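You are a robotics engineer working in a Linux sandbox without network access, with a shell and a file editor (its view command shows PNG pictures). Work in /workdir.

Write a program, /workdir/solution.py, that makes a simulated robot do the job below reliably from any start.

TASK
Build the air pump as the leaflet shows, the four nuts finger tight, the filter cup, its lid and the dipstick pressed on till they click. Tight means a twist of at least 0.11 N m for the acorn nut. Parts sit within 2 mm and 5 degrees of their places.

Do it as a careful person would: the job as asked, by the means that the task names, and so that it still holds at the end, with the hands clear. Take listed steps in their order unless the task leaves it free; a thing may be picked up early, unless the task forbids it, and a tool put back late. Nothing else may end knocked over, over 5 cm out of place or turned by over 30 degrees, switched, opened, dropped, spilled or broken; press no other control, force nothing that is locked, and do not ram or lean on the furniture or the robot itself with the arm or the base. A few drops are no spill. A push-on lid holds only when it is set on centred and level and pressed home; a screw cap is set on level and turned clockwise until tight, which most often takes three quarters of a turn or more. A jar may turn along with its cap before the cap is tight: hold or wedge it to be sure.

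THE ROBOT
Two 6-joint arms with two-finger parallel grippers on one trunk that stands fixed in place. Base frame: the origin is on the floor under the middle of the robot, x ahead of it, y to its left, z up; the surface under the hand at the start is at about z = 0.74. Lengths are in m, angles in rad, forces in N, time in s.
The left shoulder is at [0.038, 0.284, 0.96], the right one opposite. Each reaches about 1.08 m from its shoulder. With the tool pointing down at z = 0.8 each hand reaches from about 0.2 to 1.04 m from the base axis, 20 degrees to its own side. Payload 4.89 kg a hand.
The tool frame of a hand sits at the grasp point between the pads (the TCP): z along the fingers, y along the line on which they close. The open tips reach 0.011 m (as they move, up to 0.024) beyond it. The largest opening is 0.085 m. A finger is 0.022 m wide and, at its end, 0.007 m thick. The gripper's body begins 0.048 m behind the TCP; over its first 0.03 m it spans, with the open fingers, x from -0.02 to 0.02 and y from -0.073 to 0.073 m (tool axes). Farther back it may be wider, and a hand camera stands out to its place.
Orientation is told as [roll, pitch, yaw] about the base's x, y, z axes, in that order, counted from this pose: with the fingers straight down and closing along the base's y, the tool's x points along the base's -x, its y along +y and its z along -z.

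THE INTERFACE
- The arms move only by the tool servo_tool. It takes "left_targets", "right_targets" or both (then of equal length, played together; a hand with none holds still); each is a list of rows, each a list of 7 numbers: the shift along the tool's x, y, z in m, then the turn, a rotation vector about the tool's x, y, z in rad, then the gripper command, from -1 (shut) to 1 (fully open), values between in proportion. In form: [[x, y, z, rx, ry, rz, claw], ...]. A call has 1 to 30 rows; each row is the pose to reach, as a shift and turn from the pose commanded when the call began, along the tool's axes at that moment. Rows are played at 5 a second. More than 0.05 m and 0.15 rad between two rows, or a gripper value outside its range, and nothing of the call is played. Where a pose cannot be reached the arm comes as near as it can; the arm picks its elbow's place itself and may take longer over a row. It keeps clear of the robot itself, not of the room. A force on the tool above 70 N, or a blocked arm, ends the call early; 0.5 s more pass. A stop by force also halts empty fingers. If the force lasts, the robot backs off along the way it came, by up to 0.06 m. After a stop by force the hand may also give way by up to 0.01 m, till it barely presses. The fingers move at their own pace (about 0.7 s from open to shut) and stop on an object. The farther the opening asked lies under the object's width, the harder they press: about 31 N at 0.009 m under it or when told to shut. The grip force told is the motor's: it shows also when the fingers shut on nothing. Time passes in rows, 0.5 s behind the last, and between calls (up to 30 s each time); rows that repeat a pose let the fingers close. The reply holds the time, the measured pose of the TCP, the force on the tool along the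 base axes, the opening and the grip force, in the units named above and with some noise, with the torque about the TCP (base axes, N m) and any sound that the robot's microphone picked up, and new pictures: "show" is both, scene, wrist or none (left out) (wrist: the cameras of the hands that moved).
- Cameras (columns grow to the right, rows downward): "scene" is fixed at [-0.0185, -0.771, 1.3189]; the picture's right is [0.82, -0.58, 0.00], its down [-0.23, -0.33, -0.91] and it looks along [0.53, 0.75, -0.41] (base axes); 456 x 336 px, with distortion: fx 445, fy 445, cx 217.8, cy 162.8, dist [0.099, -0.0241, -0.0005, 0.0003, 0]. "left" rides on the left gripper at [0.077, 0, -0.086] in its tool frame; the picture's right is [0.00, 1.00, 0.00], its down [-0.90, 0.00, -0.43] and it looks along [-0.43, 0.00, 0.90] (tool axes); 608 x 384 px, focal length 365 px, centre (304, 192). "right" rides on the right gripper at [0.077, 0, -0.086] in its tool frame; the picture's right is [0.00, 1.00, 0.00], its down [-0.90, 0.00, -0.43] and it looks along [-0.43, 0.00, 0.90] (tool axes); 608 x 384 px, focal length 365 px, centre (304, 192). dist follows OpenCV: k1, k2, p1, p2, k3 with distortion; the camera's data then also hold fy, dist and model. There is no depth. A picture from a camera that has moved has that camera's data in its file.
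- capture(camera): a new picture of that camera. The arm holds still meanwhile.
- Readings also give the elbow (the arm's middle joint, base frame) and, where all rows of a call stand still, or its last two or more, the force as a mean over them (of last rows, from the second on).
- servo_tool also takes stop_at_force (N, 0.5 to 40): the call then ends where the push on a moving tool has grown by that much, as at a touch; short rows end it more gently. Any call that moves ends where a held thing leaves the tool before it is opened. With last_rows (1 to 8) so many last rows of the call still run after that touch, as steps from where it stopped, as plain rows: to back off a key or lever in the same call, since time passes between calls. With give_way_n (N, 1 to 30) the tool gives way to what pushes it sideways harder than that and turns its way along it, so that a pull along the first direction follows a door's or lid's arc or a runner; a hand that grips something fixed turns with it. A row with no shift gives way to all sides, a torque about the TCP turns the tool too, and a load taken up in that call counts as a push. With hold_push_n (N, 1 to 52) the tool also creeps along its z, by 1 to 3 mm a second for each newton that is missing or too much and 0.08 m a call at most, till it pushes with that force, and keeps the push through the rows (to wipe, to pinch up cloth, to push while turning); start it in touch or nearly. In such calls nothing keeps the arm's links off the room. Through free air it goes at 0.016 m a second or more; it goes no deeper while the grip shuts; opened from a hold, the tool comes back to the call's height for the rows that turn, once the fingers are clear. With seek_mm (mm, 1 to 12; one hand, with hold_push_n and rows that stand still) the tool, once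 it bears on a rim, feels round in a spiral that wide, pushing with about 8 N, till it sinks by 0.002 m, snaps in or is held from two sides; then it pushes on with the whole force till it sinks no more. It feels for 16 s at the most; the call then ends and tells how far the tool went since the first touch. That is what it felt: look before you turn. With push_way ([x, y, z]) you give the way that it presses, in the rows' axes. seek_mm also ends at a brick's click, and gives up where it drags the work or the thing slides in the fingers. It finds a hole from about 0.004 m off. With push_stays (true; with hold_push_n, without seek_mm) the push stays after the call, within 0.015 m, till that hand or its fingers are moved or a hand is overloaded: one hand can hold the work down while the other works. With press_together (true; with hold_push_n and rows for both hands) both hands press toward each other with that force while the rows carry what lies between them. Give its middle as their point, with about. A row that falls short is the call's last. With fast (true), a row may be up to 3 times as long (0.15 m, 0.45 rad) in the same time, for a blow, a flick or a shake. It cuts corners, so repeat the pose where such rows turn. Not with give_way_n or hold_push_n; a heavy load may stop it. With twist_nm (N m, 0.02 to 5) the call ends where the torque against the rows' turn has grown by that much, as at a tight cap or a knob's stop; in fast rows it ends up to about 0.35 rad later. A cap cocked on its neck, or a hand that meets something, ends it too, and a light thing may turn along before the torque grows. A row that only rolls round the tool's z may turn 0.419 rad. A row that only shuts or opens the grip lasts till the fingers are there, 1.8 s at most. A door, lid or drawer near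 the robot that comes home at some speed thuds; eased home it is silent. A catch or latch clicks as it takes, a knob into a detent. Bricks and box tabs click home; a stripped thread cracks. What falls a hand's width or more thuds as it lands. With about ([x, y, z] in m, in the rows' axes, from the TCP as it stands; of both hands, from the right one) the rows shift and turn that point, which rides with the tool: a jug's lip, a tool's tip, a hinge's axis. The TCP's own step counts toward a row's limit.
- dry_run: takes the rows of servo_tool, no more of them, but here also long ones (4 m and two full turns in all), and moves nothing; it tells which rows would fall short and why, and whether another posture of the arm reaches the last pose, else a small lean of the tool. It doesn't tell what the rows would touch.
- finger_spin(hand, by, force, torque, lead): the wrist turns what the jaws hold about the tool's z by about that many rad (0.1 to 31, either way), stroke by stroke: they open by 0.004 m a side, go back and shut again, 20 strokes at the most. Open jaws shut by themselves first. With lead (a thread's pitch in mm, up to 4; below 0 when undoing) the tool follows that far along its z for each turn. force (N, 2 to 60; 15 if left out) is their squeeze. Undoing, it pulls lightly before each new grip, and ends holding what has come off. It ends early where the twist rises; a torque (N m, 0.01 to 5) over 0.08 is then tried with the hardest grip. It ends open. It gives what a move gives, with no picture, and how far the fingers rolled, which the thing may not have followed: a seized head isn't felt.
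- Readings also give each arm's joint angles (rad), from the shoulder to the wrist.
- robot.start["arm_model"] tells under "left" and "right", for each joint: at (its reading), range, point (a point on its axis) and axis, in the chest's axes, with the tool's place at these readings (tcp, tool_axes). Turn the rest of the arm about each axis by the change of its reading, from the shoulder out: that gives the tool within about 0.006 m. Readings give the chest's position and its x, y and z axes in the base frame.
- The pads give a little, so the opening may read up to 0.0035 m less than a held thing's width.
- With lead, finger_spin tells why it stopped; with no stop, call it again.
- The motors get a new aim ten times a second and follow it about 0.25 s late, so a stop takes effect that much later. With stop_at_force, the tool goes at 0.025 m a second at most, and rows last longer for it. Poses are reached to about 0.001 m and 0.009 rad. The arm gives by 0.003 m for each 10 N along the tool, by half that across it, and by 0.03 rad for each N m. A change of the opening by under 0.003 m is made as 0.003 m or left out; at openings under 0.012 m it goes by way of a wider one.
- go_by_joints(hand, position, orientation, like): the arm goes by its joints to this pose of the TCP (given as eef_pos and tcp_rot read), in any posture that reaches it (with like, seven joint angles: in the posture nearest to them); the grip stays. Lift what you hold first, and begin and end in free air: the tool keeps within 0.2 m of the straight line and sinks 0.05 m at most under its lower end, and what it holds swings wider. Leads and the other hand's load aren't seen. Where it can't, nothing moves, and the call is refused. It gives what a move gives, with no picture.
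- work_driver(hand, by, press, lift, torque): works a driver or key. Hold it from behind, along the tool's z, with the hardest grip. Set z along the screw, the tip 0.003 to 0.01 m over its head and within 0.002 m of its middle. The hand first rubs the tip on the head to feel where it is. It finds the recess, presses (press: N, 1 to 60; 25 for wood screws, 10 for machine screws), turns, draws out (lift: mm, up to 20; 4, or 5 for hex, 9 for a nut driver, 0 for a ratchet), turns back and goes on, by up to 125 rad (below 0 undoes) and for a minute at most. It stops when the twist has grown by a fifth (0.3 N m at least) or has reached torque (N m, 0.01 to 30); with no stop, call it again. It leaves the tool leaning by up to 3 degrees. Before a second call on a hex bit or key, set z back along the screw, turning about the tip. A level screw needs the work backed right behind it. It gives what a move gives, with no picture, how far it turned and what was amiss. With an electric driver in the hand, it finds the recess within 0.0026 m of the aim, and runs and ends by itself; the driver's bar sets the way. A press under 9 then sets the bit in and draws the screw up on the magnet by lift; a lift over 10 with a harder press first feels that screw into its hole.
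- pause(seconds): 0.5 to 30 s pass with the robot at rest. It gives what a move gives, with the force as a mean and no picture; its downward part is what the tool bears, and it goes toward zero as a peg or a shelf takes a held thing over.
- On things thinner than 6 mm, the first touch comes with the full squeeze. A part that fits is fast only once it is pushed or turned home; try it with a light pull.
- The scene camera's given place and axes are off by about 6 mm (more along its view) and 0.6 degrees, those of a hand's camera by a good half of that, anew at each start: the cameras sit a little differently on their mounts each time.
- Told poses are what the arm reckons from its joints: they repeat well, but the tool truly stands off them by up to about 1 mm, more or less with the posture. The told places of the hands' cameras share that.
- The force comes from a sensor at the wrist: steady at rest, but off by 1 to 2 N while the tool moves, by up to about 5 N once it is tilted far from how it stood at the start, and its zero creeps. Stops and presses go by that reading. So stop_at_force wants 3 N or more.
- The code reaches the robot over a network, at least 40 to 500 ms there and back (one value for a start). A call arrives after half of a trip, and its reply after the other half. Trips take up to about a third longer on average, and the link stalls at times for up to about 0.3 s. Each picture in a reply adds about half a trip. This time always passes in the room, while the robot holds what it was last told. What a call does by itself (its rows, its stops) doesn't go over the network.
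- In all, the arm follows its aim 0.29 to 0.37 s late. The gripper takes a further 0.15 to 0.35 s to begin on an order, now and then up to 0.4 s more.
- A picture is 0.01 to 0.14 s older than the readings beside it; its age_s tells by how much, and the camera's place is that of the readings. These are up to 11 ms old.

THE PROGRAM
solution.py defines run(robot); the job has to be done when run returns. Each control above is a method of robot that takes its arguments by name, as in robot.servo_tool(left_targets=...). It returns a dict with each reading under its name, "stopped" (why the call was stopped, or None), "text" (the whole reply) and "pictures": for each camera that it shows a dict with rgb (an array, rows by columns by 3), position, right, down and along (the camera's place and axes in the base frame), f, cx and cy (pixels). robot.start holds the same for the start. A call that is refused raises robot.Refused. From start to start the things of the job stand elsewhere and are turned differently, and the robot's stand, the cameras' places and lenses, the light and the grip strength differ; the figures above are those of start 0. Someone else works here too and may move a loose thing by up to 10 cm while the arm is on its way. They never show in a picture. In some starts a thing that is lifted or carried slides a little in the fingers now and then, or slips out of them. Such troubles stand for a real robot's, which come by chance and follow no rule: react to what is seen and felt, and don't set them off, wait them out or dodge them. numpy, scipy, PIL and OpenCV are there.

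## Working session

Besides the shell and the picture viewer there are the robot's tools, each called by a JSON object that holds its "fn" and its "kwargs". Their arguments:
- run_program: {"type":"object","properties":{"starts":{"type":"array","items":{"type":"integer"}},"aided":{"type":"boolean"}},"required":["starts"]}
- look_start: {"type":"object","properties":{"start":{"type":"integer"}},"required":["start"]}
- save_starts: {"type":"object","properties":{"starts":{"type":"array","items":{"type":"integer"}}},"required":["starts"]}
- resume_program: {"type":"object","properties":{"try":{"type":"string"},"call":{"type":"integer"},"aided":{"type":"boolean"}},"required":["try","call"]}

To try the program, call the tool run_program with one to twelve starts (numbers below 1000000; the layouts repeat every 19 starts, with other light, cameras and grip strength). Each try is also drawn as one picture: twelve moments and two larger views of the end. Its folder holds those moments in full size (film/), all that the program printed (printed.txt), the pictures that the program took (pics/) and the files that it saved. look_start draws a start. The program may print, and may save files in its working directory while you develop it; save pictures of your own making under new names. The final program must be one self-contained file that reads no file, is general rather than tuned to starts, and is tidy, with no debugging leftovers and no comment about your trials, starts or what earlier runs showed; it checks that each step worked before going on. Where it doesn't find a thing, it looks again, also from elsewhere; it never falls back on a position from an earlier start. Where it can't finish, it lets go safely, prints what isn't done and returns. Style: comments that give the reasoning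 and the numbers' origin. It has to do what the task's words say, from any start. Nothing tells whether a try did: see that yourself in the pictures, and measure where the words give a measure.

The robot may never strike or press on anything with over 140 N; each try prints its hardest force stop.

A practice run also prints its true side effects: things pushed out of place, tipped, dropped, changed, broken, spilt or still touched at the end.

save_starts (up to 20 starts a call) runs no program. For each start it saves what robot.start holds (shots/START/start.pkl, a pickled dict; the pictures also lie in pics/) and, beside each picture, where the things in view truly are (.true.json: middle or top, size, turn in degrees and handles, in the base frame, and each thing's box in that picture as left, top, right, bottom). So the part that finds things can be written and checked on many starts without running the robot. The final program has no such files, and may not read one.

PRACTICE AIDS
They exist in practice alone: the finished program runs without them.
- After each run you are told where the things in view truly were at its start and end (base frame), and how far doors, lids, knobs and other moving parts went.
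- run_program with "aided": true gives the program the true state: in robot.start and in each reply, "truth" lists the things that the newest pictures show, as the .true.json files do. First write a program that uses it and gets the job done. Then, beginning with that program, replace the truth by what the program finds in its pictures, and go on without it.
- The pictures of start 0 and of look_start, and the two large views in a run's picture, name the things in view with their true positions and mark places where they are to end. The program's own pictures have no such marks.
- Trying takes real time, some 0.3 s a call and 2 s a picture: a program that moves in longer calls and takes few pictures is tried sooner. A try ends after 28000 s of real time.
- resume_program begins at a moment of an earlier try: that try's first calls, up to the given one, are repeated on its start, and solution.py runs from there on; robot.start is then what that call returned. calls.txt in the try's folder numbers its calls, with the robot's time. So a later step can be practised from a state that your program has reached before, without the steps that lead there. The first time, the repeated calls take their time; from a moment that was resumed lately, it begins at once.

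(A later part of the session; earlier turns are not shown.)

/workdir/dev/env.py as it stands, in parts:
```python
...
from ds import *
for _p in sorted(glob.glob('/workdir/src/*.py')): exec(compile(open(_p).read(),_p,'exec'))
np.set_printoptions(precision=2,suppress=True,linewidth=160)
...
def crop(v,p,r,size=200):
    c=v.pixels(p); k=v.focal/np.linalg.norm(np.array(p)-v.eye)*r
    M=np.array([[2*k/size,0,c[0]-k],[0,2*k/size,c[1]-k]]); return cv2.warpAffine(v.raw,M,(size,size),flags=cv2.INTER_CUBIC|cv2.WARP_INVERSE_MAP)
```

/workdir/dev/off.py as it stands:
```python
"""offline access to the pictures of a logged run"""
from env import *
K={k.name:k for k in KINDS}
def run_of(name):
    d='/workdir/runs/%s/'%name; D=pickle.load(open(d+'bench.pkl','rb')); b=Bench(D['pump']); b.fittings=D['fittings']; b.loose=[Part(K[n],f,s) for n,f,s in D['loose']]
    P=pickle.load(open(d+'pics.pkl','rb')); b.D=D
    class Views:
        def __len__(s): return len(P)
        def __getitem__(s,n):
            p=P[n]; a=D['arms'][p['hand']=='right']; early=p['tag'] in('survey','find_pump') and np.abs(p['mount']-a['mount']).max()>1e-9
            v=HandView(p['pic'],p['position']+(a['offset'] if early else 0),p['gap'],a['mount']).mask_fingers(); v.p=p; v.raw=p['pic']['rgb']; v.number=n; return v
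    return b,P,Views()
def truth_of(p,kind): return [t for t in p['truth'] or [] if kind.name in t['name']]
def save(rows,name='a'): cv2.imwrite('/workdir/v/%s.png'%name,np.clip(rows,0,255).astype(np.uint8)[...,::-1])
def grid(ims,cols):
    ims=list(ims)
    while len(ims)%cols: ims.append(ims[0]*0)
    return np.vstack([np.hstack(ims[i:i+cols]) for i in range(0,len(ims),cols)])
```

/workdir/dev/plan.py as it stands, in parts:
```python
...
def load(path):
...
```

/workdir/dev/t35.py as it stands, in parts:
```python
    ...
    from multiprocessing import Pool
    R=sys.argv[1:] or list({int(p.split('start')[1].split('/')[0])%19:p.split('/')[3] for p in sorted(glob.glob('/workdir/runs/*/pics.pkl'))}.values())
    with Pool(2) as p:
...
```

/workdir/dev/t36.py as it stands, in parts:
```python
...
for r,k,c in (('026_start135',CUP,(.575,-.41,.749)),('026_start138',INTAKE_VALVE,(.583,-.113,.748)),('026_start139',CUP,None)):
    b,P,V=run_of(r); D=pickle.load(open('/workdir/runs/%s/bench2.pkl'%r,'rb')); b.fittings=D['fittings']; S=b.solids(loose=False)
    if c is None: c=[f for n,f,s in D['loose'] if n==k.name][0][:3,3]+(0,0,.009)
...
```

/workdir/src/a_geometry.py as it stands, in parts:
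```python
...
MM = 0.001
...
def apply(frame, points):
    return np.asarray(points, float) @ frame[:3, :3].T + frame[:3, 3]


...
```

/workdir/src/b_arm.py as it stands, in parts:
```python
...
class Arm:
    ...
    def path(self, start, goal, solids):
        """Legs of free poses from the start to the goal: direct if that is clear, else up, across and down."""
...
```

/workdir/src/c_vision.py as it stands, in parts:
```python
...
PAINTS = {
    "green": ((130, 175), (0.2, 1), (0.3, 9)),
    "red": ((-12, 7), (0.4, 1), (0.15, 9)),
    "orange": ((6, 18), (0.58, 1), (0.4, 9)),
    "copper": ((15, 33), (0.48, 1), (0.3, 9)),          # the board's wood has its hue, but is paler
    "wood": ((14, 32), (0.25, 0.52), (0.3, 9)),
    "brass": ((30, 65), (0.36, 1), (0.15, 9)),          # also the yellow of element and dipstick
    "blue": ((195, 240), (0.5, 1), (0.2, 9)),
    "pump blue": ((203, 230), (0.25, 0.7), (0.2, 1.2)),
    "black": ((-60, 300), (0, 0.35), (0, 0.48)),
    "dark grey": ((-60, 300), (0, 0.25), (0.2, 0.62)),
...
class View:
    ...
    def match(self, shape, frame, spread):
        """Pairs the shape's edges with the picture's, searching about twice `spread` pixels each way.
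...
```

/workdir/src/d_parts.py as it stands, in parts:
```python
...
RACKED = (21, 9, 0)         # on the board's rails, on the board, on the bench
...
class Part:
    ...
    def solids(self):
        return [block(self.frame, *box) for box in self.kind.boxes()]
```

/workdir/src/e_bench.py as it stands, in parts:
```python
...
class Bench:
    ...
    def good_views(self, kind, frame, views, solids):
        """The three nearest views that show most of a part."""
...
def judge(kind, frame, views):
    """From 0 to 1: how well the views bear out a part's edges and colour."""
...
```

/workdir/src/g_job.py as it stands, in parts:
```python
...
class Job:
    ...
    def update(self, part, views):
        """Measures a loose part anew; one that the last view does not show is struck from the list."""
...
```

```bash
cd /workdir && grep -h "PINCH washer" runs/026_*/log.txt | awk '$13!=0' | cut -d' ' -f1- | sed 's/^ *[0-9.]* PINCH washer //' | sort -k9,9n -k1,1 -k3,3n | cut -c1-140; grep -h "PINCH lost" runs/026_*/log.txt | cut -c1-100; echo; grep -h "PINCH .*gasket" runs/026_*/log.txt | awk '$13!=0' | sed 's/^ *[0-9.]* PINCH //' | cut -c1-150
```

```text
hold F 1 under 1.0 margin 6.0 lean 0 slow 0 | tip -0.2 cant 0.1 push 1->3 tip -0.1 gap 16.8 (2N) -> 15.7 (0N) no
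hold F 1 under 10.0 margin 6.0 lean 0 slow 0 | tip -0.8 cant 0.1 push 1->-0 tip 1.7 gap 7.6 (0N) -> 7.6 (0N) no
hold F 1 under 2.0 margin 2.0 lean 0 slow 0 | tip -0.2 cant 0.2 push 1->-0 tip 2.0 gap 15.1 (0N) -> 15.1 (0N) no
hold F 4 under 1.0 margin 3.0 lean 0 slow 1 | tip -0.6 cant -0.2 push 4->3 tip -0.3 gap 16.8 (4N) -> 15.2 (0N) no
hold F 4 under 10.0 margin 2.0 lean 0 slow 1 | tip -0.3 cant 0.0 push 4->1 tip 2.5 gap 6.8 (0N) -> 6.8 (0N) no
hold F 4 under 10.0 margin 2.0 lean 0 slow 1 | tip -0.4 cant 0.1 push 4->-0 tip 2.3 gap 2.8 (0N) -> 7.6 (0N) no
hold F 4 under 3.0 margin 2.0 lean 0 slow 0 | tip -0.2 cant 0.2 push 4->5 tip 2.3 gap 11.2 (4N) -> 14.0 (0N) no
hold F 4 under 3.0 margin 2.0 lean 0 slow 1 | tip -0.8 cant 0.0 push 4->-0 tip 1.7 gap 14.0 (0N) -> 14.0 (0N) no
hold F 4 under 3.0 margin 3.0 lean 0 slow 0 | tip -0.3 cant 0.1 push 4->2 tip -0.1 gap 16.3 (18N) -> 16.3 (18N) no
hold F 8 under 2.0 margin 2.0 lean 0 slow 0 | tip -0.3 cant -0.1 push 8->4 tip -0.3 gap 16.7 (17N) -> 15.2 (1N) no
hold F 8 under 2.0 margin 3.0 lean 0 slow 0 | tip -0.3 cant -0.1 push 8->6 tip -0.4 gap 16.8 (18N) -> 16.3 (17N) OK
hold F 14 under 3.0 margin 2.0 lean 0 slow 0 | tip -0.3 cant 0.0 push 14->16 tip 0.0 gap 16.0 (19N) -> 8.7 (0N) no
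hold F 25 under 1.0 margin 6.0 lean 0 slow 0 | tip -0.3 cant 0.0 push 25->25 tip -0.6 gap 16.7 (33N) -> 16.0 (0N) no
hold F 25 under 3.0 margin 6.0 lean 0 slow 1 | tip -0.2 cant 0.0 push 25->25 tip -0.3 gap 16.7 (18N) -> 16.3 (17N) OK
plain F 1 under 10.0 margin 2.0 lean 0 slow 0 | tip -0.4 cant 0.0 push 0->0 tip 1.9 gap 7.3 (0N) -> 7.3 (0N) no
plain F 1 under 2.0 margin 2.0 lean 0 slow 0 | tip -0.8 cant -0.2 push -0->1 tip 1.8 gap 14.4 (0N) -> 14.4 (0N) no
plain F 4 under 10.0 margin 3.0 lean 0 slow 1 | tip -0.1 cant 0.0 push 6->6 tip 0.1 gap 16.8 (28N) -> 16.8 (28N) OK
plain F 4 under 10.0 margin 6.0 lean 0 slow 0 | tip -0.1 cant 0.0 push 5->1 tip 2.2 gap 6.1 (0N) -> 6.1 (0N) no
plain F 4 under 2.0 margin 3.0 lean 0 slow 1 | tip -0.2 cant -0.0 push 5->6 tip -0.0 gap 16.3 (19N) -> 16.3 (18N) OK
plain F 4 under 3.0 margin 2.0 lean 0 slow 0 | tip -0.1 cant -0.1 push 3->3 tip -0.1 gap 16.8 (18N) -> 16.3 (17N) OK
plain F 4 under 3.0 margin 6.0 lean 0 slow 1 | tip -0.7 cant -0.1 push 3->12 tip 1.6 gap 10.5 (2N) -> 10.8 (0N) no
plain F 8 under 1.0 margin 2.0 lean 0 slow 0 | tip -0.1 cant 0.2 push 9->-0 tip -0.1 gap 16.8 (2N) -> 16.8 (2N) no
plain F 8 under 1.0 margin 2.0 lean 0 slow 0 | tip -0.3 cant -0.0 push 8->8 tip -0.2 gap 16.7 (7N) -> 14.4 (0N) no
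plain F 8 under 2.0 margin 2.0 lean 0 slow 0 | tip -0.3 cant 0.0 push 7->7 tip -0.2 gap 16.8 (19N) -> 16.8 (18N) OK
plain F 8 under 2.0 margin 3.0 lean 0 slow 0 | tip -0.5 cant -0.1 push 8->11 tip -0.3 gap 16.4 (20N) -> 14.4 (0N) no
plain F 8 under 2.0 margin 3.0 lean 0 slow 1 | tip -0.3 cant -0.0 push 8->11 tip 0.0 gap 16.3 (18N) -> 14.8 (0N) no
plain F 14 under 1.0 margin 3.0 lean 0 slow 0 | tip -0.3 cant -0.2 push 13->15 tip -0.5 gap 16.8 (43N) -> 15.6 (0N) no
plain F 14 under 1.0 margin 6.0 lean 0 slow 1 | tip -0.7 cant -0.1 push 15->17 tip -0.6 gap 17.3 (0N) -> 15.7 (0N) no
plain F 14 under 2.0 margin 2.0 lean 0 slow 1 | tip -0.8 cant 0.0 push 15->15 tip -0.9 gap 16.7 (17N) -> 16.7 (18N) no
plain F 14 under 2.0 margin 6.0 lean 0 slow 0 | tip -0.2 cant 0.1 push 15->15 tip -0.2 gap 16.8 (18N) -> 9.5 (0N) no
plain F 14 under 3.0 margin 2.0 lean 0 slow 0 | tip -0.6 cant -0.3 push 14->14 tip -0.7 gap 16.8 (16N) -> 16.8 (20N) no
plain F 14 under 3.0 margin 3.0 lean 0 slow 0 | tip -0.3 cant -0.1 push 15->15 tip -0.3 gap 16.8 (19N) -> 9.9 (0N) no
plain F 14 under 3.0 margin 6.0 lean 0 slow 1 | tip -0.3 cant 0.1 push 15->18 tip 0.1 gap 16.5 (17N) -> 13.2 (0N) no
plain F 25 under 1.0 margin 6.0 lean 0 slow 1 | tip -0.4 cant 0.0 push 25->2 tip -0.2 gap 16.5 (2N) -> 15.1 (0N) no
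plain F 25 under 10.0 margin 2.0 lean 0 slow 1 | tip -0.7 cant -0.1 push 24->26 tip -0.5 gap 16.8 (36N) -> 2.0 (0N) no
plain F 25 under 10.0 margin 3.0 lean 0 slow 1 | tip -0.4 cant 0.2 push 24->25 tip -0.6 gap 16.8 (35N) -> 11.6 (0N) no
plain F 25 under 10.0 margin 6.0 lean 0 slow 0 | tip -0.5 cant -0.0 push 24->26 tip -0.4 gap 16.8 (34N) -> 0.8 (0N) no
plain F 25 under 2.0 margin 6.0 lean 0 slow 0 | tip -0.3 cant 0.2 push 24->27 tip -0.3 gap 16.8 (17N) -> 10.1 (0N) no
hold F 4 under 2.0 margin 2.0 lean 8 slow 1 | tip -0.5 cant 0.0 push 4->3 tip -0.4 gap 16.4 (20N) -> 14.9 (0N) no
hold F 4 under 2.0 margin 3.0 lean 8 slow 1 | tip -0.2 cant 0.2 push 4->4 tip -0.2 gap 16.3 (17N) -> 16.3 (17N) OK
hold F 8 under 10.0 margin 2.0 lean 8 slow 0 | tip -0.2 cant -0.2 push 8->6 tip -0.2 gap 16.3 (29N) -> 16.3 (28N) no
hold F 8 under 10.0 margin 3.0 lean 8 slow 1 | tip -0.1 cant 0.0 push 8->9 tip -0.0 gap 16.3 (28N) -> 16.3 (27N) OK
hold F 8 under 3.0 margin 2.0 lean 8 slow 1 | tip -0.3 cant 0.0 push 8->9 tip -0.3 gap 16.8 (18N) -> 16.8 (18N) OK
hold F 14 under 3.0 margin 2.0 lean 8 slow 1 | tip -0.4 cant -0.1 push 14->15 tip -0.3 gap 16.8 (20N) -> 14.0 (0N) no
hold F 25 under 10.0 margin 2.0 lean 8 slow 1 | tip -0.1 cant 0.0 push 25->24 tip -0.0 gap 16.5 (26N) -> 6.7 (0N) no
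plain F 1 under 3.0 margin 2.0 lean 8 slow 1 | tip -0.3 cant 0.1 push 0->0 tip -0.1 gap 16.4 (18N) -> 16.4 (19N) OK
plain F 4 under 3.0 margin 6.0 lean 8 slow 1 | tip 0.1 cant 0.1 push 3->7 tip 0.2 gap 16.5 (16N) -> 14.0 (0N) no
plain F 14 under 3.0 margin 3.0 lean 8 slow 0 | tip -0.2 cant 0.0 push 15->15 tip -0.2 gap 16.8 (16N) -> 10.4 (0N) no
plain F 25 under 2.0 margin 3.0 lean 8 slow 1 | tip -0.6 cant 0.1 push 23->26 tip -0.5 gap 16.8 (17N) -> 16.8 (16N) OK
hold F 1 under 2.0 margin 6.0 lean 20 slow 1 | tip 0.4 cant -0.2 push 1->1 tip 0.3 gap 16.8 (18N) -> 16.8 (18N) OK
hold F 4 under 1.0 margin 2.0 lean 20 slow 0 | tip -0.0 cant 0.0 push 4->1 tip 0.3 gap 16.5 (2N) -> 15.7 (0N) no
plain F 1 under 3.0 margin 3.0 lean 20 slow 0 | tip 0.2 cant -0.1 push 0->6 tip 2.5 gap 14.1 (0N) -> 14.1 (0N) no
plain F 1 under 3.0 margin 3.0 lean 20 slow 1 | tip 0.2 cant -0.1 push 0->4 tip 2.4 gap 7.6 (0N) -> 13.7 (0N) no
plain F 4 under 3.0 margin 3.0 lean 20 slow 0 | tip -0.1 cant 0.1 push 3->3 tip -0.1 gap 16.7 (17N) -> 16.7 (17N) OK
plain F 4 under 3.0 margin 3.0 lean 20 slow 1 | tip 0.1 cant 0.0 push 3->10 tip 2.1 gap 14.0 (0N) -> 14.0 (0N) no
plain F 8 under 10.0 margin 3.0 lean 20 slow 1 | tip 0.1 cant -0.1 push 9->8 tip 0.0 gap 16.8 (26N) -> 16.8 (26N) OK
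plain F 8 under 2.0 margin 3.0 lean 20 slow 0 | tip 0.3 cant 0.0 push 10->3 tip 2.0 gap 15.1 (0N) -> 14.8 (0N) no
plain F 8 under 2.0 margin 3.0 lean 20 slow 1 | tip -0.0 cant -0.1 push 7->9 tip 0.6 gap 15.9 (9N) -> 13.2 (0N) no
plain F 14 under 1.0 margin 2.0 lean 20 slow 1 | tip -0.1 cant 0.1 push 15->14 tip -0.5 gap 26.5 (0N) -> 16.5 (2N) no
plain F 14 under 1.0 margin 6.0 lean 20 slow 0 | tip 0.1 cant 0.2 push 13->16 tip -0.0 gap 15.9 (10N) -> 12.8 (0N) no
plain F 25 under 1.0 margin 2.0 lean 20 slow 1 | tip 0.2 cant 0.2 push 25->26 tip -0.1 gap 22.1 (0N) -> 16.3 (2N) no
plain F 25 under 2.0 margin 2.0 lean 20 slow 0 | tip 0.1 cant -0.1 push 23->5 tip 0.7 gap 13.6 (0N) -> 15.6 (0N) no
  542.2 PINCH lost None
  583.0 PINCH lost None
  339.6 PINCH lost {'name': 'stud washer', 'centre': [0.395, -0.256, 0.741], 'size': [0.017, 0.017, 
  360.4 PINCH lost None
  399.1 PINCH lost None

head_gasket plain F 8 under 10.0 margin 6.0 lean 0 slow 1 | tip -0.7 cant -0.1 push 9->24 tip -0.2 gap 52.0 (19N) -> 48.3 (0N) no
head_gasket plain F 14 under 3.0 margin 6.0 lean 20 slow 0 | tip -0.2 cant 0.0 push 15->11 tip 0.1 gap 57.5 (17N) -> 57.5 (17N) OK
head_gasket hold F 4 under 1.0 margin 3.0 lean 20 slow 1 | tip -0.0 cant 0.0 push 4->4 tip 0.4 gap 57.5 (8N) -> 57.5 (8N) no
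head_gasket plain F 14 under 10.0 margin 2.0 lean 0 slow 1 | tip -0.5 cant -0.1 push 16->22 tip -0.1 gap 49.6 (20N) -> 47.9 (0N) no
head_gasket hold F 1 under 1.0 margin 6.0 lean 20 slow 1 | tip 0.1 cant -0.1 push 1->-0 tip 0.1 gap 57.5 (9N) -> 57.5 (8N) no
head_gasket hold F 14 under 2.0 margin 3.0 lean 0 slow 0 | tip -0.4 cant -0.1 push 14->2 tip 0.4 gap 56.1 (0N) -> 55.8 (0N) no
head_gasket hold F 25 under 10.0 margin 3.0 lean 0 slow 0 | tip -0.2 cant -0.3 push 25->28 tip -0.2 gap 52.0 (20N) -> 45.9 (0N) no
head_gasket hold F 1 under 10.0 margin 6.0 lean 0 slow 1 | tip -0.6 cant -0.1 push 1->4 tip 0.6 gap 43.5 (0N) -> 47.9 (0N) no
head_gasket hold F 25 under 1.0 margin 2.0 lean 20 slow 0 | tip 0.1 cant -0.1 push 25->24 tip 0.1 gap 57.5 (29N) -> 56.8 (0N) no
head_gasket hold F 25 under 1.0 margin 3.0 lean 0 slow 0 | tip -0.4 cant -0.2 push 25->5 tip 0.5 gap 55.1 (6N) -> 58.5 (0N) no
base_gasket plain F 14 under 10.0 margin 6.0 lean 0 slow 0 | tip -1.1 cant -0.1 push 14->26 tip -0.5 gap 53.2 (21N) -> 45.2 (0N) no
base_gasket hold F 14 under 3.0 margin 2.0 lean 20 slow 1 | tip -0.5 cant -0.1 push 14->12 tip -0.5 gap 57.6 (20N) -> 57.6 (20N) OK
base_gasket hold F 1 under 3.0 margin 3.0 lean 0 slow 0 | tip -1.0 cant 0.0 push 1->0 tip 0.3 gap 54.5 (0N) -> 54.5 (0N) no
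base_gasket plain F 14 under 1.0 margin 6.0 lean 0 slow 1 | tip -0.8 cant 0.2 push 13->22 tip -0.8 gap 57.2 (8N) -> 58.0 (0N) no
base_gasket hold F 8 under 10.0 margin 2.0 lean 0 slow 1 | tip -0.7 cant 0.2 push 8->8 tip 0.3 gap 45.6 (3N) -> 45.6 (0N) no
base_gasket hold F 25 under 3.0 margin 2.0 lean 0 slow 1 | tip -0.7 cant 0.0 push 25->10 tip -0.6 gap 56.0 (2N) -> 54.8 (0N) no
base_gasket plain F 8 under 10.0 margin 6.0 lean 0 slow 1 | tip -0.7 cant 0.2 push 9->23 tip -0.5 gap 51.2 (17N) -> 48.4 (0N) no
base_gasket plain F 1 under 1.0 margin 6.0 lean 0 slow 0 | tip -1.0 cant 0.2 push 0->8 tip -0.9 gap 58.0 (2N) -> 57.2 (0N) no
base_gasket plain F 4 under 2.0 margin 3.0 lean 20 slow 0 | tip -0.6 cant 0.1 push 6->7 tip -0.5 gap 57.6 (6N) -> 57.6 (5N) no
base_gasket hold F 25 under 10.0 margin 2.0 lean 0 slow 0 | tip -0.8 cant -0.1 push 25->24 tip -0.6 gap 52.8 (22N) -> 46.4 (0N) no
head_gasket plain F 4 under 3.0 margin 3.0 lean 20 slow 0 | tip 0.1 cant 0.4 push 3->7 tip -0.2 gap 57.5 (17N) -> 57.5 (16N) OK
head_gasket hold F 25 under 2.0 margin 2.0 lean 0 slow 0 | tip -0.5 cant 0.2 push 25->10 tip -0.7 gap 58.1 (3N) -> 56.4 (0N) no
head_gasket hold F 4 under 10.0 margin 6.0 lean 8 slow 0 | tip -0.5 cant 0.0 push 4->4 tip -0.4 gap 57.5 (24N) -> 57.5 (25N) OK
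head_gasket hold F 25 under 1.0 margin 3.0 lean 8 slow 0 | tip -0.4 cant 0.1 push 25->28 tip -0.3 gap 58.1 (13N) -> 57.2 (0N) no
head_gasket hold F 25 under 3.0 margin 6.0 lean 0 slow 0 | tip -0.6 cant 0.0 push 25->28 tip -0.3 gap 55.6 (11N) -> 55.1 (0N) no
head_gasket hold F 1 under 1.0 margin 3.0 lean 0 slow 0 | tip -0.3 cant 0.2 push 1->1 tip -0.2 gap 57.5 (0N) -> 57.2 (0N) no
head_gasket plain F 14 under 10.0 margin 6.0 lean 0 slow 1 | tip -0.7 cant 0.2 push 14->28 tip -0.3 gap 51.6 (18N) -> 48.9 (0N) no
head_gasket hold F 8 under 2.0 margin 3.0 lean 0 slow 1 | tip -0.7 cant -0.1 push 8->7 tip -0.4 gap 56.7 (3N) -> 55.9 (0N) no
head_gasket plain F 14 under 2.0 margin 6.0 lean 8 slow 0 | tip -0.4 cant 0.0 push 13->9 tip -0.5 gap 57.5 (4N) -> 46.7 (0N) no
head_gasket hold F 1 under 10.0 margin 6.0 lean 0 slow 1 | tip -0.6 cant 0.0 push 1->-0 tip 0.7 gap 48.3 (0N) -> 48.3 (0N) no
```

```bash
cd /workdir && cp -r src src_bak_0910 && python3 - <<'EOF'
import re
def sub(path, old, new, count=1):
    s=open(path).read(); assert s.count(old)>=1, (path, old); assert count!=1 or s.count(old)==1, (path, old, s.count(old)); open(path,'w').write(s.replace(old,new))
V='src/c_vision.py'
sub(V,'''"orange": ((6, 18), (0.58, 1), (0.4, 9)),''','''"orange": ((6, 18), (0.5, 1), (0.4, 9)),''')
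sub(V,'''"copper": ((15, 33), (0.48, 1), (0.3, 9)),''','''"copper": ((15, 36), (0.45, 1), (0.3, 9)),''')
sub(V,'''"brass": ((30, 65), (0.36, 1), (0.15, 9)), ''','''"brass": ((30, 65), (0.32, 1), (0.15, 9)), ''')
sub(V,'''"blue": ((195, 240), (0.5, 1), (0.2, 9)),''','''"blue": ((195, 240), (0.33, 1), (0.2, 9)),''')
sub(V,'''"black": ((-60, 300), (0, 0.35), (0, 0.48)),''','''"black": ((-60, 300), (0, 0.35), (0, 0.6)),''')
EOF
cat > dev/t38.py <<'EOF'
"""judge scores of the true parts under old and new paints"""
from off import *
import collections
OLD={"orange": ((6, 18), (0.58, 1), (0.4, 9)),"copper": ((15, 33), (0.48, 1), (0.3, 9)),"brass": ((30, 65), (0.36, 1), (0.15, 9)),"blue": ((195, 240), (0.5, 1), (0.2, 9)),"black": ((-60, 300), (0, 0.35), (0, 0.48))}
NEW={k:PAINTS[k] for k in OLD}
def one(r):
    b,P,V=run_of(r); vs=[V[i] for i,p in enumerate(P) if p['tag']=='survey']; S=b.solids(loose=False); out=[]
    if os.path.exists('/workdir/runs/%s/bench2.pkl'%r): b.loose=[Part(K[n],f,s) for n,f,s in pickle.load(open('/workdir/runs/%s/bench2.pkl'%r,'rb'))['loose']]
    for p in b.loose:
        seen=b.good_views(p.kind,p.frame,vs,S); s=[]
        for PP in (OLD,NEW):
            PAINTS.update(PP)
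            for v in seen: v.masks.clear()
            s.append(judge(p.kind,p.frame,seen) if seen else np.nan)
        out.append((p.kind.name,*s))
    return out
import os
from multiprocessing import Pool
R=[p.split('/')[3] for p in sorted(glob.glob('/workdir/runs/*/pics.pkl')) if os.path.exists(p.replace('pics.pkl','bench.pkl'))]
D=collections.defaultdict(list)
with Pool(2) as p:
    for o in p.imap(one,R):
        for n,a,b in o: D[n].append((a,b))
for n,v in D.items():
    v=np.array(v); print('%-16s n=%d old'%(n,len(v)),np.nanpercentile(v[:,0],[0,5,20,50]),'new',np.nanpercentile(v[:,1],[0,5,20,50]))
EOF
cd dev && OMP_NUM_THREADS=1 timeout 500 python3 t38.py
```

```text
washer           n=188 old [0.58 0.77 0.82 0.89] new [0.58 0.77 0.82 0.89]
filter element   n=47 old [0.55 0.82 0.85 0.89] new [0.55 0.82 0.85 0.89]
base gasket      n=47 old [0.51 0.74 0.86 0.9 ] new [0.51 0.74 0.86 0.9 ]
finned cylinder  n=47 old [0.59 0.83 0.87 0.9 ] new [0.59 0.83 0.87 0.9 ]
head gasket      n=47 old [0.46 0.7  0.78 0.81] new [0.46 0.7  0.78 0.81]
acorn nut        n=188 old [0.52 0.65 0.74 0.79] new [0.52 0.65 0.74 0.79]
intake valve     n=45 old [0.46 0.48 0.6  0.78] new [0.48 0.54 0.61 0.75]
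copper gasket    n=47 old [0.48 0.51 0.59 0.81] new [0.48 0.54 0.7  0.83]
cylinder head    n=47 old [0.59 0.64 0.7  0.8 ] new [0.59 0.64 0.7  0.8 ]
valve plate      n=47 old [0.49 0.65 0.73 0.77] new [0.49 0.65 0.73 0.77]
outlet valve     n=47 old [0.53 0.59 0.73 0.78] new [0.53 0.59 0.74 0.78]
dipstick         n=47 old [0.39 0.47 0.63 0.77] new [0.39 0.46 0.63 0.77]
filter lid       n=47 old [0.59 0.63 0.68 0.72] new [0.59 0.63 0.69 0.72]
filter cup       n=43 old [0.51 0.52 0.58 0.65] new [0.52 0.57 0.6  0.69]
```

```bash
cd /workdir && grep -h -i "DROP" runs/025_*/log.txt | cut -c1-170; cat dev/exp1.py | head -50
```

```text
  335.8 DROP washer y -125 h 215 tilt 15 mov 1 heard thud None -> None
  382.6 DROP acorn nut y 125 h 120 tilt 0 mov 0 heard thud None -> None
  438.1 DROP intake valve y -125 h 215 tilt 15 mov 0 heard thud None -> None
  480.3 DROP outlet valve y 125 h 215 tilt 15 mov 0 heard thud None -> None
  550.0 DROP filter element y -70 h 215 tilt 0 mov 1 heard thud None -> None
  606.1 DROP filter cup y -125 h 120 tilt 0 mov 0 heard thud None -> None
  671.8 DROP valve plate y 125 h 120 tilt 15 mov 0 heard thud None -> None
  717.0 DROP cylinder head y 125 h 215 tilt 15 mov 0 heard thud None -> None
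  762.7 DROP finned cylinder y 125 h 215 tilt 0 mov 0 heard thud None -> None
  347.1 DROP washer y -125 h 215 tilt 15 mov 1 heard thud None -> [-15. -80.   1.] tilt 0
  384.6 DROP acorn nut y -125 h 120 tilt 15 mov 1 heard thud None -> [  -4. -224.    7.] tilt 90
  424.0 DROP intake valve y -125 h 215 tilt 15 mov 0 heard thud None -> [ -23. -204.    8.] tilt 0
  451.6 DROP outlet valve y -70 h 215 tilt 15 mov 1 heard thud, thud, thud None -> [-265. -198. -731.] tilt 90
  508.4 DROP filter cup y -125 h 215 tilt 15 mov 1 heard thud None -> None
  556.0 DROP filter lid y -70 h 215 tilt 0 mov 0 heard thud, thud None -> None
  591.4 DROP valve plate y 125 h 215 tilt 0 mov 0 heard thud None -> [-7. 98.  9.] tilt 174
  623.1 DROP cylinder head y 125 h 215 tilt 15 mov 1 heard thud None -> [-86. 115.  34.] tilt 88
  410.8 DROP washer y -70 h 215 tilt 15 mov 1 heard thud None -> [-11. -83.   1.] tilt 180
  441.3 DROP acorn nut y 70 h 215 tilt 0 mov 1 heard thud None -> [-62. 259.  16.] tilt 90
  476.5 DROP intake valve y -70 h 215 tilt 0 mov 1 heard thud None -> [ -33. -147.    8.] tilt 90
  519.3 DROP outlet valve y 125 h 215 tilt 15 mov 0 heard thud None -> [-120.  169.    8.] tilt 0
  561.2 DROP filter element y -125 h 120 tilt 15 mov 1 heard thud None -> [ -54. -169.   15.] tilt 90
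  618.6 DROP filter lid y -125 h 215 tilt 15 mov 0 heard thud None -> None
  648.6 DROP valve plate y 125 h 120 tilt 15 mov 0 heard None None -> [-142.  238.    4.] tilt 180
  678.1 DROP cylinder head y 125 h 120 tilt 15 mov 0 heard thud None -> [-71.  95.  19.] tilt 168
  714.2 DROP finned cylinder y -70 h 215 tilt 15 mov 0 heard None thud -> [-197. -622. -711.] tilt 90
  425.6 DROP washer y -125 h 215 tilt 15 mov 0 heard thud None -> [ -25. -120.    0.] tilt 180
  485.0 DROP intake valve y -70 h 215 tilt 15 mov 1 heard thud, thud None -> [  95. -159.    7.] tilt 0
  510.1 DROP outlet valve y -125 h 120 tilt 0 mov 0 heard thud None -> [  -3. -206.    8.] tilt 90
  595.5 DROP filter cup y -125 h 215 tilt 15 mov 1 heard thud None -> None
  657.1 DROP filter lid y -125 h 215 tilt 0 mov 1 heard thud None -> None
  688.2 DROP valve plate y 125 h 120 tilt 0 mov 1 heard thud None -> [-15. 129.  14.] tilt 15
  726.4 DROP cylinder head y 70 h 215 tilt 15 mov 0 heard None None -> [80. 91. 19.] tilt 7
  753.0 DROP finned cylinder y -125 h 215 tilt 15 mov 0 heard None None -> [ -22. -106.   32.] tilt 84
  227.3 DROP washer y -125 h 215 tilt 0 mov 1 heard thud None -> [  -6. -118.    1.] tilt 180
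  275.0 DROP intake valve y -125 h 215 tilt 15 mov 1 heard thud None -> [ -34. -202.    9.] tilt 90
  298.8 DROP outlet valve y -125 h 215 tilt 15 mov 1 heard thud None -> [ -95. -163.    8.] tilt 0
  330.2 DROP filter element y -125 h 120 tilt 15 mov 0 heard thud None -> [ -22. -130.   13.] tilt 6
  367.7 DROP filter cup y -70 h 215 tilt 0 mov 0 heard thud thud, thud -> None
  424.2 DROP filter lid y -125 h 120 tilt 15 mov 1 heard thud None -> None
  464.5 DROP valve plate y 70 h 215 tilt 15 mov 0 heard thud None -> [ 27. 224.  26.] tilt 0
  493.7 DROP cylinder head y 125 h 120 tilt 15 mov 0 heard thud None -> [-67. 142.  23.] tilt 163
  527.4 DROP finned cylinder y 125 h 215 tilt 0 mov 1 heard thud None -> [ 43. 121.  38.] tilt 113
  399.9 DROP washer y -125 h 120 tilt 0 mov 0 heard None None -> [ -13. -120.   10.] tilt 0
  446.9 DROP acorn nut y -70 h 215 tilt 15 mov 1 heard thud None -> None
  478.6 DROP intake valve y -70 h 215 tilt 15 mov 1 heard thud None -> [ -91. -217.    8.] tilt 0
  514.6 DROP outlet valve y -125 h 215 tilt 15 mov 0 heard thud None -> [ 116. -151.    8.] tilt 152
  561.6 DROP dipstick y -125 h 120 tilt 0 mov 1 heard thud None -> None
  601.4 DROP filter element y -70 h 215 tilt 0 mov 1 heard thud None -> [-20. -81.  16.] tilt 22
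  666.2 DROP filter lid y -125 h 215 tilt 0 mov 1 heard thud None -> None
  700.0 DROP valve plate y 70 h 215 tilt 0 mov 0 heard None None -> [-110.  280.   28.] tilt 172
  729.1 DROP cylinder head y 125 h 215 tilt 0 mov 1 heard thud None -> [-19. 118.  22.] tilt 8
  757.0 DROP finned cylinder y 125 h 120 tilt 0 mov 0 heard None None -> [-15. 113.  61.] tilt 8
# ---- experiment: pinching thin parts off the bench, dropping parts ----
import random
def _take(j,part):
    def plan():
        arms=j.nearest_arms(part.waist)
        return Planner(j.bench,arms,part,type('S',(),dict(kind=part.kind))).transfer(part,holds_of(part.kind,(90,-90) if part.lying else (0,9,-9,18,-18)),lambda arm,hold:(0,part.frame))
    tr=plan()
    if not tr: raise Mishap('no plan')
    view=j.look(tr.arm,part.waist,0.16+part.kind.width*MM/2,without=[part]); j.update(part,[view.mask_fingers()]); tr=plan(); j.use(tr.arm); j.take(part,tr,view); return tr.arm
_loc0=locate
def locate(kind,frame,views,*a):
    p=_loc0(kind,frame,views,*a); b=_J[0].bench
    if kind is WASHER:
        z=min(kind.levels,key=lambda l:abs(b.height+l*MM-p.frame[2,3])); f=p.frame.copy(); f[2,3]=b.height+z*MM
        p.frame=fit(kind.shape,f,views,(.003,.003,0,0,0,0)); p.score=max(p.score,.5)
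    return p
WASHER.depths=(4,)
def _tr(arm,kind,near):
    T=[t for t in arm.reply.get('truth') or [] if kind.name in t['name']]
    return min(T,key=lambda t:np.linalg.norm(np.subtract(t['centre'],near)[:2])) if T else None
def _free(j,kind,x,y,side):
    S=j.solids(); c=[j.bench.spot(a,b) for a in range(-140,0,10) for b in range(-400,400,10) if b*side>0]; c=np.array(c)
    r=S.distances(c+5*MM*UP)[1:].min(0); return c[np.argmax(np.minimum(r,.075)-.05*np.linalg.norm(c-j.bench.spot(x,y),axis=1))]
def pinch(j,kind,rng):
    part=[p for p in j.bench.loose if p.kind is kind and abs(p.frame[2,2])>.99 and p.frame[2,3]>j.bench.height+.014][0]; arm=_take(j,part)
    spot=_free(j,kind,-60,0,-1); goal=pose(spot,part.frame[:3,:3]); hold=j.hold; j.put_down(goal)
    for n in range(3):
        j.glance(spot,.17); t=_tr(j.busy,kind,spot)
        if not t: L('PINCH lost'); return
        arm=j.busy; c=np.array(t['centre']); c[2]=j.bench.height
        sides=[t['yaw']*DEG+k*np.pi for k in (0,1)] if kind is not WASHER else np.arange(12)*30*DEG
        w=kind.width*MM; opening=w+.006; tools=[pose(c+(tip_reach(opening)+.006)*UP,tool_axes(s)) for s in sides]
        tool=min(tools,key=lambda t:arm.strain(t)+9*(arm.clearance(t,gripper_balls(opening),j.solids([part]))<0)); arm.opening=opening
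        arm.travel(backed(tool,.02),j.solids([part])); arm.settle(tool); arm.tare()
        arm.feel(-.009*UP,4,step=1*MM); z0=_loc(arm.measured[:3,3])[2]-tip_reach(arm.gap)/MM
        F=rng.choice([0,3,8,15]); under=rng.choice([1.5,3,10])*MM; mode=rng.choice(['hold','plain']) if F else 'plain'
        growth=tip_reach(w)-tip_reach(opening)
        if mode=='hold':
            arm.press(F); arm.opening=w-under; arm.press(F)
        else:
            arm.play([backed(arm.aim,growth-F*GIVE)]); arm.grip(w-under)
        g1=arm.gap; f1=arm.force()-arm.unloaded; gf=arm.reading('gripper_force')
        arm.play([shifted(arm.aim,(.004*k)*UP) for k in range(1,9)]); arm.aim=arm.measured
        st=arm.play([shifted(arm.aim,.012*UP),shifted(arm.aim,.0)]*2); arm.picture(); t2=_tr(arm,kind,c)
        L('PINCH',kind.name,mode,'F',F,'under',under*1000,'tip z %.1f'%z0,'gap %.1f (%.0fN) push %.0f -> %.1f'%(g1*1000,gf,f1[2],arm.gap*1000),'z %.0f tilt %s'%((t2['centre'][2]-.74)*1000,t2['tilt']) if t2 else None)
        arm.feel(-.04*UP,4); arm.grip(w+.007); arm.move(shifted(arm.aim,.03*UP))
def drop(j,part,rng):
    kind=part.kind; arm=_take(j,part); side=1 if j.bench.local(part.waist)[1]>0 else -1
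    y=side*rng.choice([125,125,70]); h=rng.choice([120,215,215]) if abs(y)>100 else 215; tilt=rng.choice([0,15]); moving=rng.choice([0,1])
    low=(apply(inverse(j.hold.tool),kind.shape.corners)[:,2]).max()
```

```bash
cd /workdir && cat > dev/ed.py <<'EOF'
def sub(path, old, new):
    path='/workdir/src/'+{'a':'a_geometry','b':'b_arm','c':'c_vision','d':'d_parts','e':'e_bench','f':'f_grasps','g':'g_job'}[path]+'.py'
    s=open(path).read(); assert s.count(old)==1, (path, old[:80], s.count(old)); open(path,'w').write(s.replace(old,new))
def between(path, start, end, new):
    path='/workdir/src/'+{'a':'a_geometry','b':'b_arm','c':'c_vision','d':'d_parts','e':'e_bench','f':'f_grasps','g':'g_job'}[path]+'.py'
    s=open(path).read(); assert s.count(start)==1,(start,s.count(start)); i=s.index(start); j=s.index(end,i) if end else len(s); open(path,'w').write(s[:i]+new+s[j:])
EOF
cat > dev/t39.py <<'EOF'
"""how well do the strip's pegs and the board's rails predict where the washers and plates lay?"""
from off import *
import os
for r in [p.split('/')[3] for p in sorted(glob.glob('/workdir/runs/*/bench2.pkl'))]:
    D=pickle.load(open('/workdir/runs/%s/bench2.pkl'%r,'rb')); F=D['fittings']; pegs=np.array([f[0][:3,3] for f in F[10:14]]); board=F[0][0]
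    racks=apply(board,[(x*MM,y*MM,0) for x in (47.5,-47.5) for y in (57.5,-57.5)])
    w=[min(((f[:3,3]-p)[:2]/MM for p in pegs),key=np.linalg.norm) for n,f,s in D['loose'] if n=='washer']
    g=[np.linalg.norm(min(((f[:3,3]-p)[:2]/MM for p in racks),key=np.linalg.norm)) for n,f,s in D['loose'] if K[n].levels is RACKED]
    print(r,np.round(w,1).tolist(),np.round(g,1))
EOF
cd dev && python3 t39.py | cut -c1-150; grep -h "stopped=.*left the tool\|slipped\|in_fingers.*moved(tool) \[[^]]* -\?[2-9]\.[0-9]\]" ../runs/023_*/log.txt | cut -c1-160
```

```text
018_start10 [[0.4, -0.4], [0.2, -0.3], [0.1, 0.2], [1.1, 0.7]] [6.4 2.3 5.3 1.4]
018_start12 [[0.3, -0.0], [0.2, 0.1], [0.1, 0.3], [0.0, 0.1]] [ 0.3 10.1 14.7  0.3]
018_start14 [[0.9, 0.0], [0.6, -0.3], [0.4, -0.2], [0.3, 0.3]] [ 1.1 13.7 12.4 10.8]
018_start15 [[0.7, 0.2], [0.4, -0.1], [0.4, 0.1], [0.2, -0.1]] [ 8.7  0.5  8.6 11.3]
023_start103 [[0.4, 0.1], [-1.2, -15.1], [-0.2, -0.1], [0.2, 0.3]] [0.8 3.3 0.4 7.1]
023_start104 [[-0.1, -0.6], [-0.5, -0.9], [-1.3, -1.1], [0.7, 1.0]] [15.4  4.   0.3  0.2]
023_start106 [[0.1, -0.2], [1.4, -15.3], [0.0, 0.1], [-0.1, -0.3]] [ 1.2 10.3  0.5  0.2]
023_start111 [[0.2, -0.4], [0.1, -0.3], [0.1, 0.1], [0.0, -0.4]] [ 0.5  4.7  4.4 15.9]
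023_start112 [[0.5, -0.5], [0.5, -1.0], [0.0, -0.3], [0.1, -0.1]] [ 0.7 18.8  0.8 19.7]
023_start113 [[0.4, -0.3], [0.3, -0.0], [0.4, -0.3], [0.4, 0.4]] [3.7 6.6 6.3 7.8]
024_start121 [[-0.1, -0.4], [0.4, -0.2], [-0.0, -0.4], [0.4, 0.2]] [7.8 0.2 5.2 0.2]
024_start127 [[0.3, -0.8], [0.5, -0.5], [0.2, -0.0], [0.1, -0.7]] [ 0.9  0.1  6.7 10.5]
025_start115 [[0.3, -0.0], [-0.2, 0.6], [0.3, 0.2], [0.2, 0.3]] [5.6 0.7 5.3 9. ]
026_start133 [[0.1, -0.1], [0.2, 0.1], [0.2, -0.2], [0.1, 0.3]] [ 4.9  6.3 12.3 15.7]
026_start135 [[0.6, -0.3], [0.3, 0.1], [0.4, -0.3], [0.6, -0.2]] [ 9.5 15.   0.7  6.5]
026_start136 [[0.1, -0.1], [-0.0, 0.0], [-0.0, 0.1], [0.1, 0.4]] [ 7.1 18.5  9.2  9.4]
026_start137 [[0.4, -0.6], [0.5, -0.4], [0.1, -0.4], [0.2, 0.0]] [11.7  3.7  2.4  7.3]
026_start138 [[-0.1, 0.1], [0.1, -0.3], [0.2, -0.2], [0.3, 0.7]] [6.7 5.2 4.5 6. ]
026_start139 [[0.2, -0.2], [0.3, 0.0], [-0.0, 0.7], [0.1, 0.5]] [ 0.4 20.2  0.6  6.8]
  540.8 note left stopped=stopped in row 1 (left hand): the held thing left the tool; the commanded pose is now the measured one heard=None rolled=None at [  43
  491.9 note left stopped=stopped in row 10 (left hand): the held thing left the tool; the commanded pose is now the measured one heard=thud rolled=None at [-56
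  597.1 note left stopped=stopped in row 7 (left hand): the held thing left the tool; the commanded pose is now the measured one heard=thud rolled=None at [  48
  204.5 in_fingers #23 moved(tool) [ 0.7 -0.   4.9] rot [-0.1 -0.4  0. ] support 0.90 (was 0.24) err[0.4 0.  0.3] tilt0 
  533.6 note left stopped=stopped in row 1 (left hand): the held thing left the tool; the commanded pose is now the measured one heard=None rolled=None at [  44
  333.5 note left stopped=stopped in row 5 (left hand): the held thing left the tool; the commanded pose is now the measured one heard=None rolled=None at [-36.
  571.0 in_fingers #50 moved(tool) [1.2 0.  6.9] rot [ 0.1 -0.6 -0. ] support 0.75 (was 0.15) err[-0.2  0.5  0.4] tilt1 
  853.4 note right stopped=stopped in row 1 (right hand): the held thing left the tool; the commanded pose is now the measured one heard=None rolled=None at [ -
 2025.7 in_fingers #121 moved(tool) [0.  0.1 2.2] rot [-0.1  1.2 -0. ] support 0.83 (was 0.23) err[ 0.1  0.3 -0.1] tilt0 
 2123.9 note right stopped=stopped in row 16 (right hand): the held thing left the tool; the commanded pose is now the measured one heard=thud rolled=None at [ 
  508.5 note right stopped=stopped in row 13 (right hand): the held thing left the tool; the commanded pose is now the measured one heard=thud rolled=None at [ 
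  609.6 note right stopped=stopped in row 8 (right hand): the held thing left the tool; the commanded pose is now the measured one heard=thud rolled=None at [  
 1176.3 note right stopped=stopped in row 15 (right hand): the held thing left the tool; the commanded pose is now the measured one heard=None rolled=None at [-
  715.2 note left stopped=stopped in row 1 (left hand): the held thing left the tool; the commanded pose is now the measured one heard=None rolled=None at [  44
  577.3 note left stopped=stopped in row 7 (left hand): the held thing left the tool; the commanded pose is now the measured one heard=thud rolled=None at [  54
  954.5 note right stopped=stopped in row 10 (right hand): the held thing left the tool; the commanded pose is now the measured one heard=None rolled=None at [ 
  993.5 in_fingers #79 moved(tool) [-0.  -0.2  2.2] rot [-0.  -0.8  0. ] support 0.55 (was 0.20) err[-0.3 -0.3  1.1] tilt90 
```

```bash
cd /workdir/dev && cat > t40.py <<'EOF'
"""pictures of the fallen parts of run 025"""
from off import *
import re
ims=[];cases=[]
for r in sorted(glob.glob('/workdir/runs/025_*')):
    name=r.split('/')[-1]; b,P,V=run_of(name)
    for l in open(r+'/log.txt'):
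        m=re.match(r'\s*([\d.]+) DROP (.*?) y ',l)
        if not m: continue
        t=float(m[1]); k=K[m[2]]; idx=[i for i,p in enumerate(P) if t-25<p['t']<=t+.1 and p['tag']=='other']
        cases.append((name,k.name,idx,[(truth_of(P[i],k) or [None])[0] for i in idx]))
for c in cases: print(c[:3],[t and t['tilt'] for t in c[3]])
EOF
python3 t40.py | cut -c1-120 | head -70; sed -n 50,71p exp1.py
```

```text
('025_start114', 'washer', [32, 33, 34, 35]) [None, None, None, None]
('025_start114', 'acorn nut', [38, 39, 40, 41]) [None, None, None, None]
('025_start114', 'intake valve', [44, 45, 46, 47]) [None, None, None, None]
('025_start114', 'outlet valve', [50, 51, 52, 53]) [None, None, None, None]
('025_start114', 'filter element', [57, 58, 59, 60]) [None, None, None, None]
('025_start114', 'filter cup', [63, 64, 65, 66]) [None, None, None, None]
('025_start114', 'valve plate', [71, 72, 73, 74]) [None, None, None, None]
('025_start114', 'cylinder head', [77, 78, 79, 80]) [None, None, None, None]
('025_start114', 'finned cylinder', [83, 84, 85, 86]) [None, None, None, None]
('025_start115', 'washer', [30, 32]) [0, 0]
('025_start115', 'acorn nut', [35, 36]) [90, 90]
('025_start115', 'intake valve', [39]) [0]
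('025_start115', 'outlet valve', [40, 42]) [0, 90]
('025_start115', 'filter cup', [46, 47, 48, 49]) [None, None, None, None]
('025_start115', 'filter lid', [52, 53, 54, 55]) [None, None, None, None]
('025_start115', 'valve plate', [56, 58]) [0, 174]
('025_start115', 'cylinder head', [61]) [88]
('025_start116', 'washer', [37, 39]) [0, 0]
('025_start116', 'acorn nut', [42]) [90]
('025_start116', 'intake valve', [45]) [90]
('025_start116', 'outlet valve', [48]) [0]
('025_start116', 'filter element', [50, 52]) [0, 90]
('025_start116', 'filter lid', [56, 57, 58]) [None, None, None]
('025_start116', 'valve plate', [59, 61]) [0, 180]
('025_start116', 'cylinder head', [62, 64]) [0, 168]
('025_start116', 'finned cylinder', [65, 67]) [0, 90]
('025_start117', 'washer', [35, 37]) [0, 180]
('025_start117', 'intake valve', [42]) [0]
('025_start117', 'outlet valve', [43, 45]) [0, 90]
('025_start117', 'filter cup', [51, 52, 53, 54]) [None, None, None, None]
('025_start117', 'filter lid', [57, 58, 59, 60]) [None, None, None, None]
('025_start117', 'valve plate', [63]) [15]
('025_start117', 'cylinder head', [66]) [7]
('025_start117', 'finned cylinder', [67, 69]) [0, 84]
('025_start118', 'washer', [25]) [0]
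('025_start118', 'intake valve', [28, 30]) [0, 90]
('025_start118', 'outlet valve', [30, 31, 33]) [0, 0, 0]
('025_start118', 'filter element', [34, 36]) [0, 6]
('025_start118', 'filter cup', [39, 40, 41, 42]) [None, None, None, None]
('025_start118', 'filter lid', [47, 48]) [None, None]
('025_start118', 'valve plate', [51]) [0]
('025_start118', 'cylinder head', [52, 54]) [0, 163]
('025_start118', 'finned cylinder', [57]) [113]
('025_start119', 'washer', [35, 37]) [0, 0]
('025_start119', 'acorn nut', [40, 41, 42, 43]) [90, 90, 90, 90]
('025_start119', 'intake valve', [44, 46]) [0, 0]
('025_start119', 'outlet valve', [47, 49]) [0, 152]
('025_start119', 'dipstick', [52, 53, 54, 55]) [None, None, None, None]
('025_start119', 'filter element', [56, 58]) [0, 22]
('025_start119', 'filter lid', [63, 64, 65, 66]) [None, None, None, None]
('025_start119', 'valve plate', [69]) [172]
('025_start119', 'cylinder head', [70, 72]) [0, 8]
('025_start119', 'finned cylinder', [73, 75]) [0, 8]
    low=(apply(inverse(j.hold.tool),kind.shape.corners)[:,2]).max()
    tool=pose(j.bench.spot(-20,y+side*60*moving,h)+low*UP,arm.aim[:3,:3]@turn(y=tilt*DEG)); arm.travel(tool,j.solids())
    if moving: arm.play([shifted(tool,(0,-side*.02,0))]); 
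    arm.opening=j.hold.width+.004; st=arm.play([shifted(arm.aim,(0,-side*.03*moving*k,0)) for k in (1,2)]); h1=arm.reply.get('heard'); at=_loc(arm.measured[:3,3])
    j.held=arm.load=None; r=j.robot.pause(seconds=2); t=None
    for x,yy in ((-40,y),(-40,y*3),(-40,-y),(100,y)):
        j.glance(j.bench.spot(x,yy),.42,tilt=0); T=[q for q in j.busy.reply.get('truth') or [] if kind.name in q['name'] and not any(np.linalg.norm(p.waist-q['centre'])<.03 for p in j.bench.loose if p.kind is kind)]
        if T: t=T[0]; break
    L('DROP',kind.name,'y',y,'h',h,'tilt',tilt,'mov',moving,'heard',h1,r.get('heard'),'->',t and '%s tilt %s'%(_loc(np.array(t['centre'])).round(),t['tilt']))
    if t: j.bench.fittings.append(post(pose(np.array(t['centre'])*(1,1,0)+j.bench.height*UP),0,0,max(t['size'])*550,(0,max(t['foot_top_z'])*1000-740)))
def _build(j):
    rng=random.Random(int(1e4*j.robot.start['left_eef_pos'][0]+1e6*j.robot.start['right_eef_pos'][2]))
    jobs=[(pinch,k) for k in (WASHER,rng.choice([BASE_GASKET,HEAD_GASKET,COPPER_GASKET]))]
    jobs+=[(drop,k) for k in (WASHER,NUT,INTAKE_VALVE,OUTLET_VALVE,DIPSTICK,ELEMENT,CUP,LID,VALVE_PLATE,HEAD,CYLINDER)]
    for f,k in jobs:
        try:
            f(j,k,rng) if f is pinch else f(j,[p for p in j.bench.loose if p.kind is k and (k is not WASHER or p.frame[2,3]>j.bench.height+.014)][0],rng)
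        except Exception as e:
            L('EXP failed',k.name,repr(e),traceback.format_exc()[-200:].replace('\n','|'))
            try: j.recover()
            except Exception: j.held=j.busy.load=None
Job.build=_build
```

```bash
cd /workdir/dev && cat > fallen.py <<'EOF'
CASES=[('025_start115',n,i) for n,i in (('washer',32),('acorn nut',36),('intake valve',39),('valve plate',58),('cylinder head',61))]
CASES+=[('025_start116',n,i) for n,i in (('washer',39),('acorn nut',42),('intake valve',45),('outlet valve',48),('filter element',52),('valve plate',61),('cylinder head',64))]
CASES+=[('025_start117',n,i) for n,i in (('washer',37),('intake valve',42),('outlet valve',45),('valve plate',63),('cylinder head',66),('finned cylinder',69))]
CASES+=[('025_start118',n,i) for n,i in (('washer',25),('intake valve',30),('outlet valve',33),('filter element',36),('valve plate',51),('cylinder head',54),('finned cylinder',57))]
CASES+=[('025_start119',n,i) for n,i in (('washer',37),('intake valve',46),('outlet valve',49),('filter element',58),('valve plate',69),('cylinder head',72),('finned cylinder',75))]
def truth_near(b,p,k):
    T=truth_of(p,k); return max(T,key=lambda t:min([np.linalg.norm(q.waist-t['centre']) for q in b.loose if q.kind is k]+[9]))
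EOF
cat > t41.py <<'EOF'
from off import *
exec(open('fallen.py').read())
ims=[]; cache={}
for r,n,i in CASES:
    if r not in cache: cache={r:run_of(r)}
    b,P,V=cache[r]; t=truth_near(b,P[i],K[n]); im=crop(V[i],np.array(t['centre']),.075 if K[n].width>50 else .035,170).copy()
    cv2.putText(im,'%s %d'%(n[-10:],t['tilt']),(2,12),0,.42,(255,255,0),1); ims.append(im)
save(grid(ims,8))
EOF
python3 t41.py
```

```text
(no output)
```

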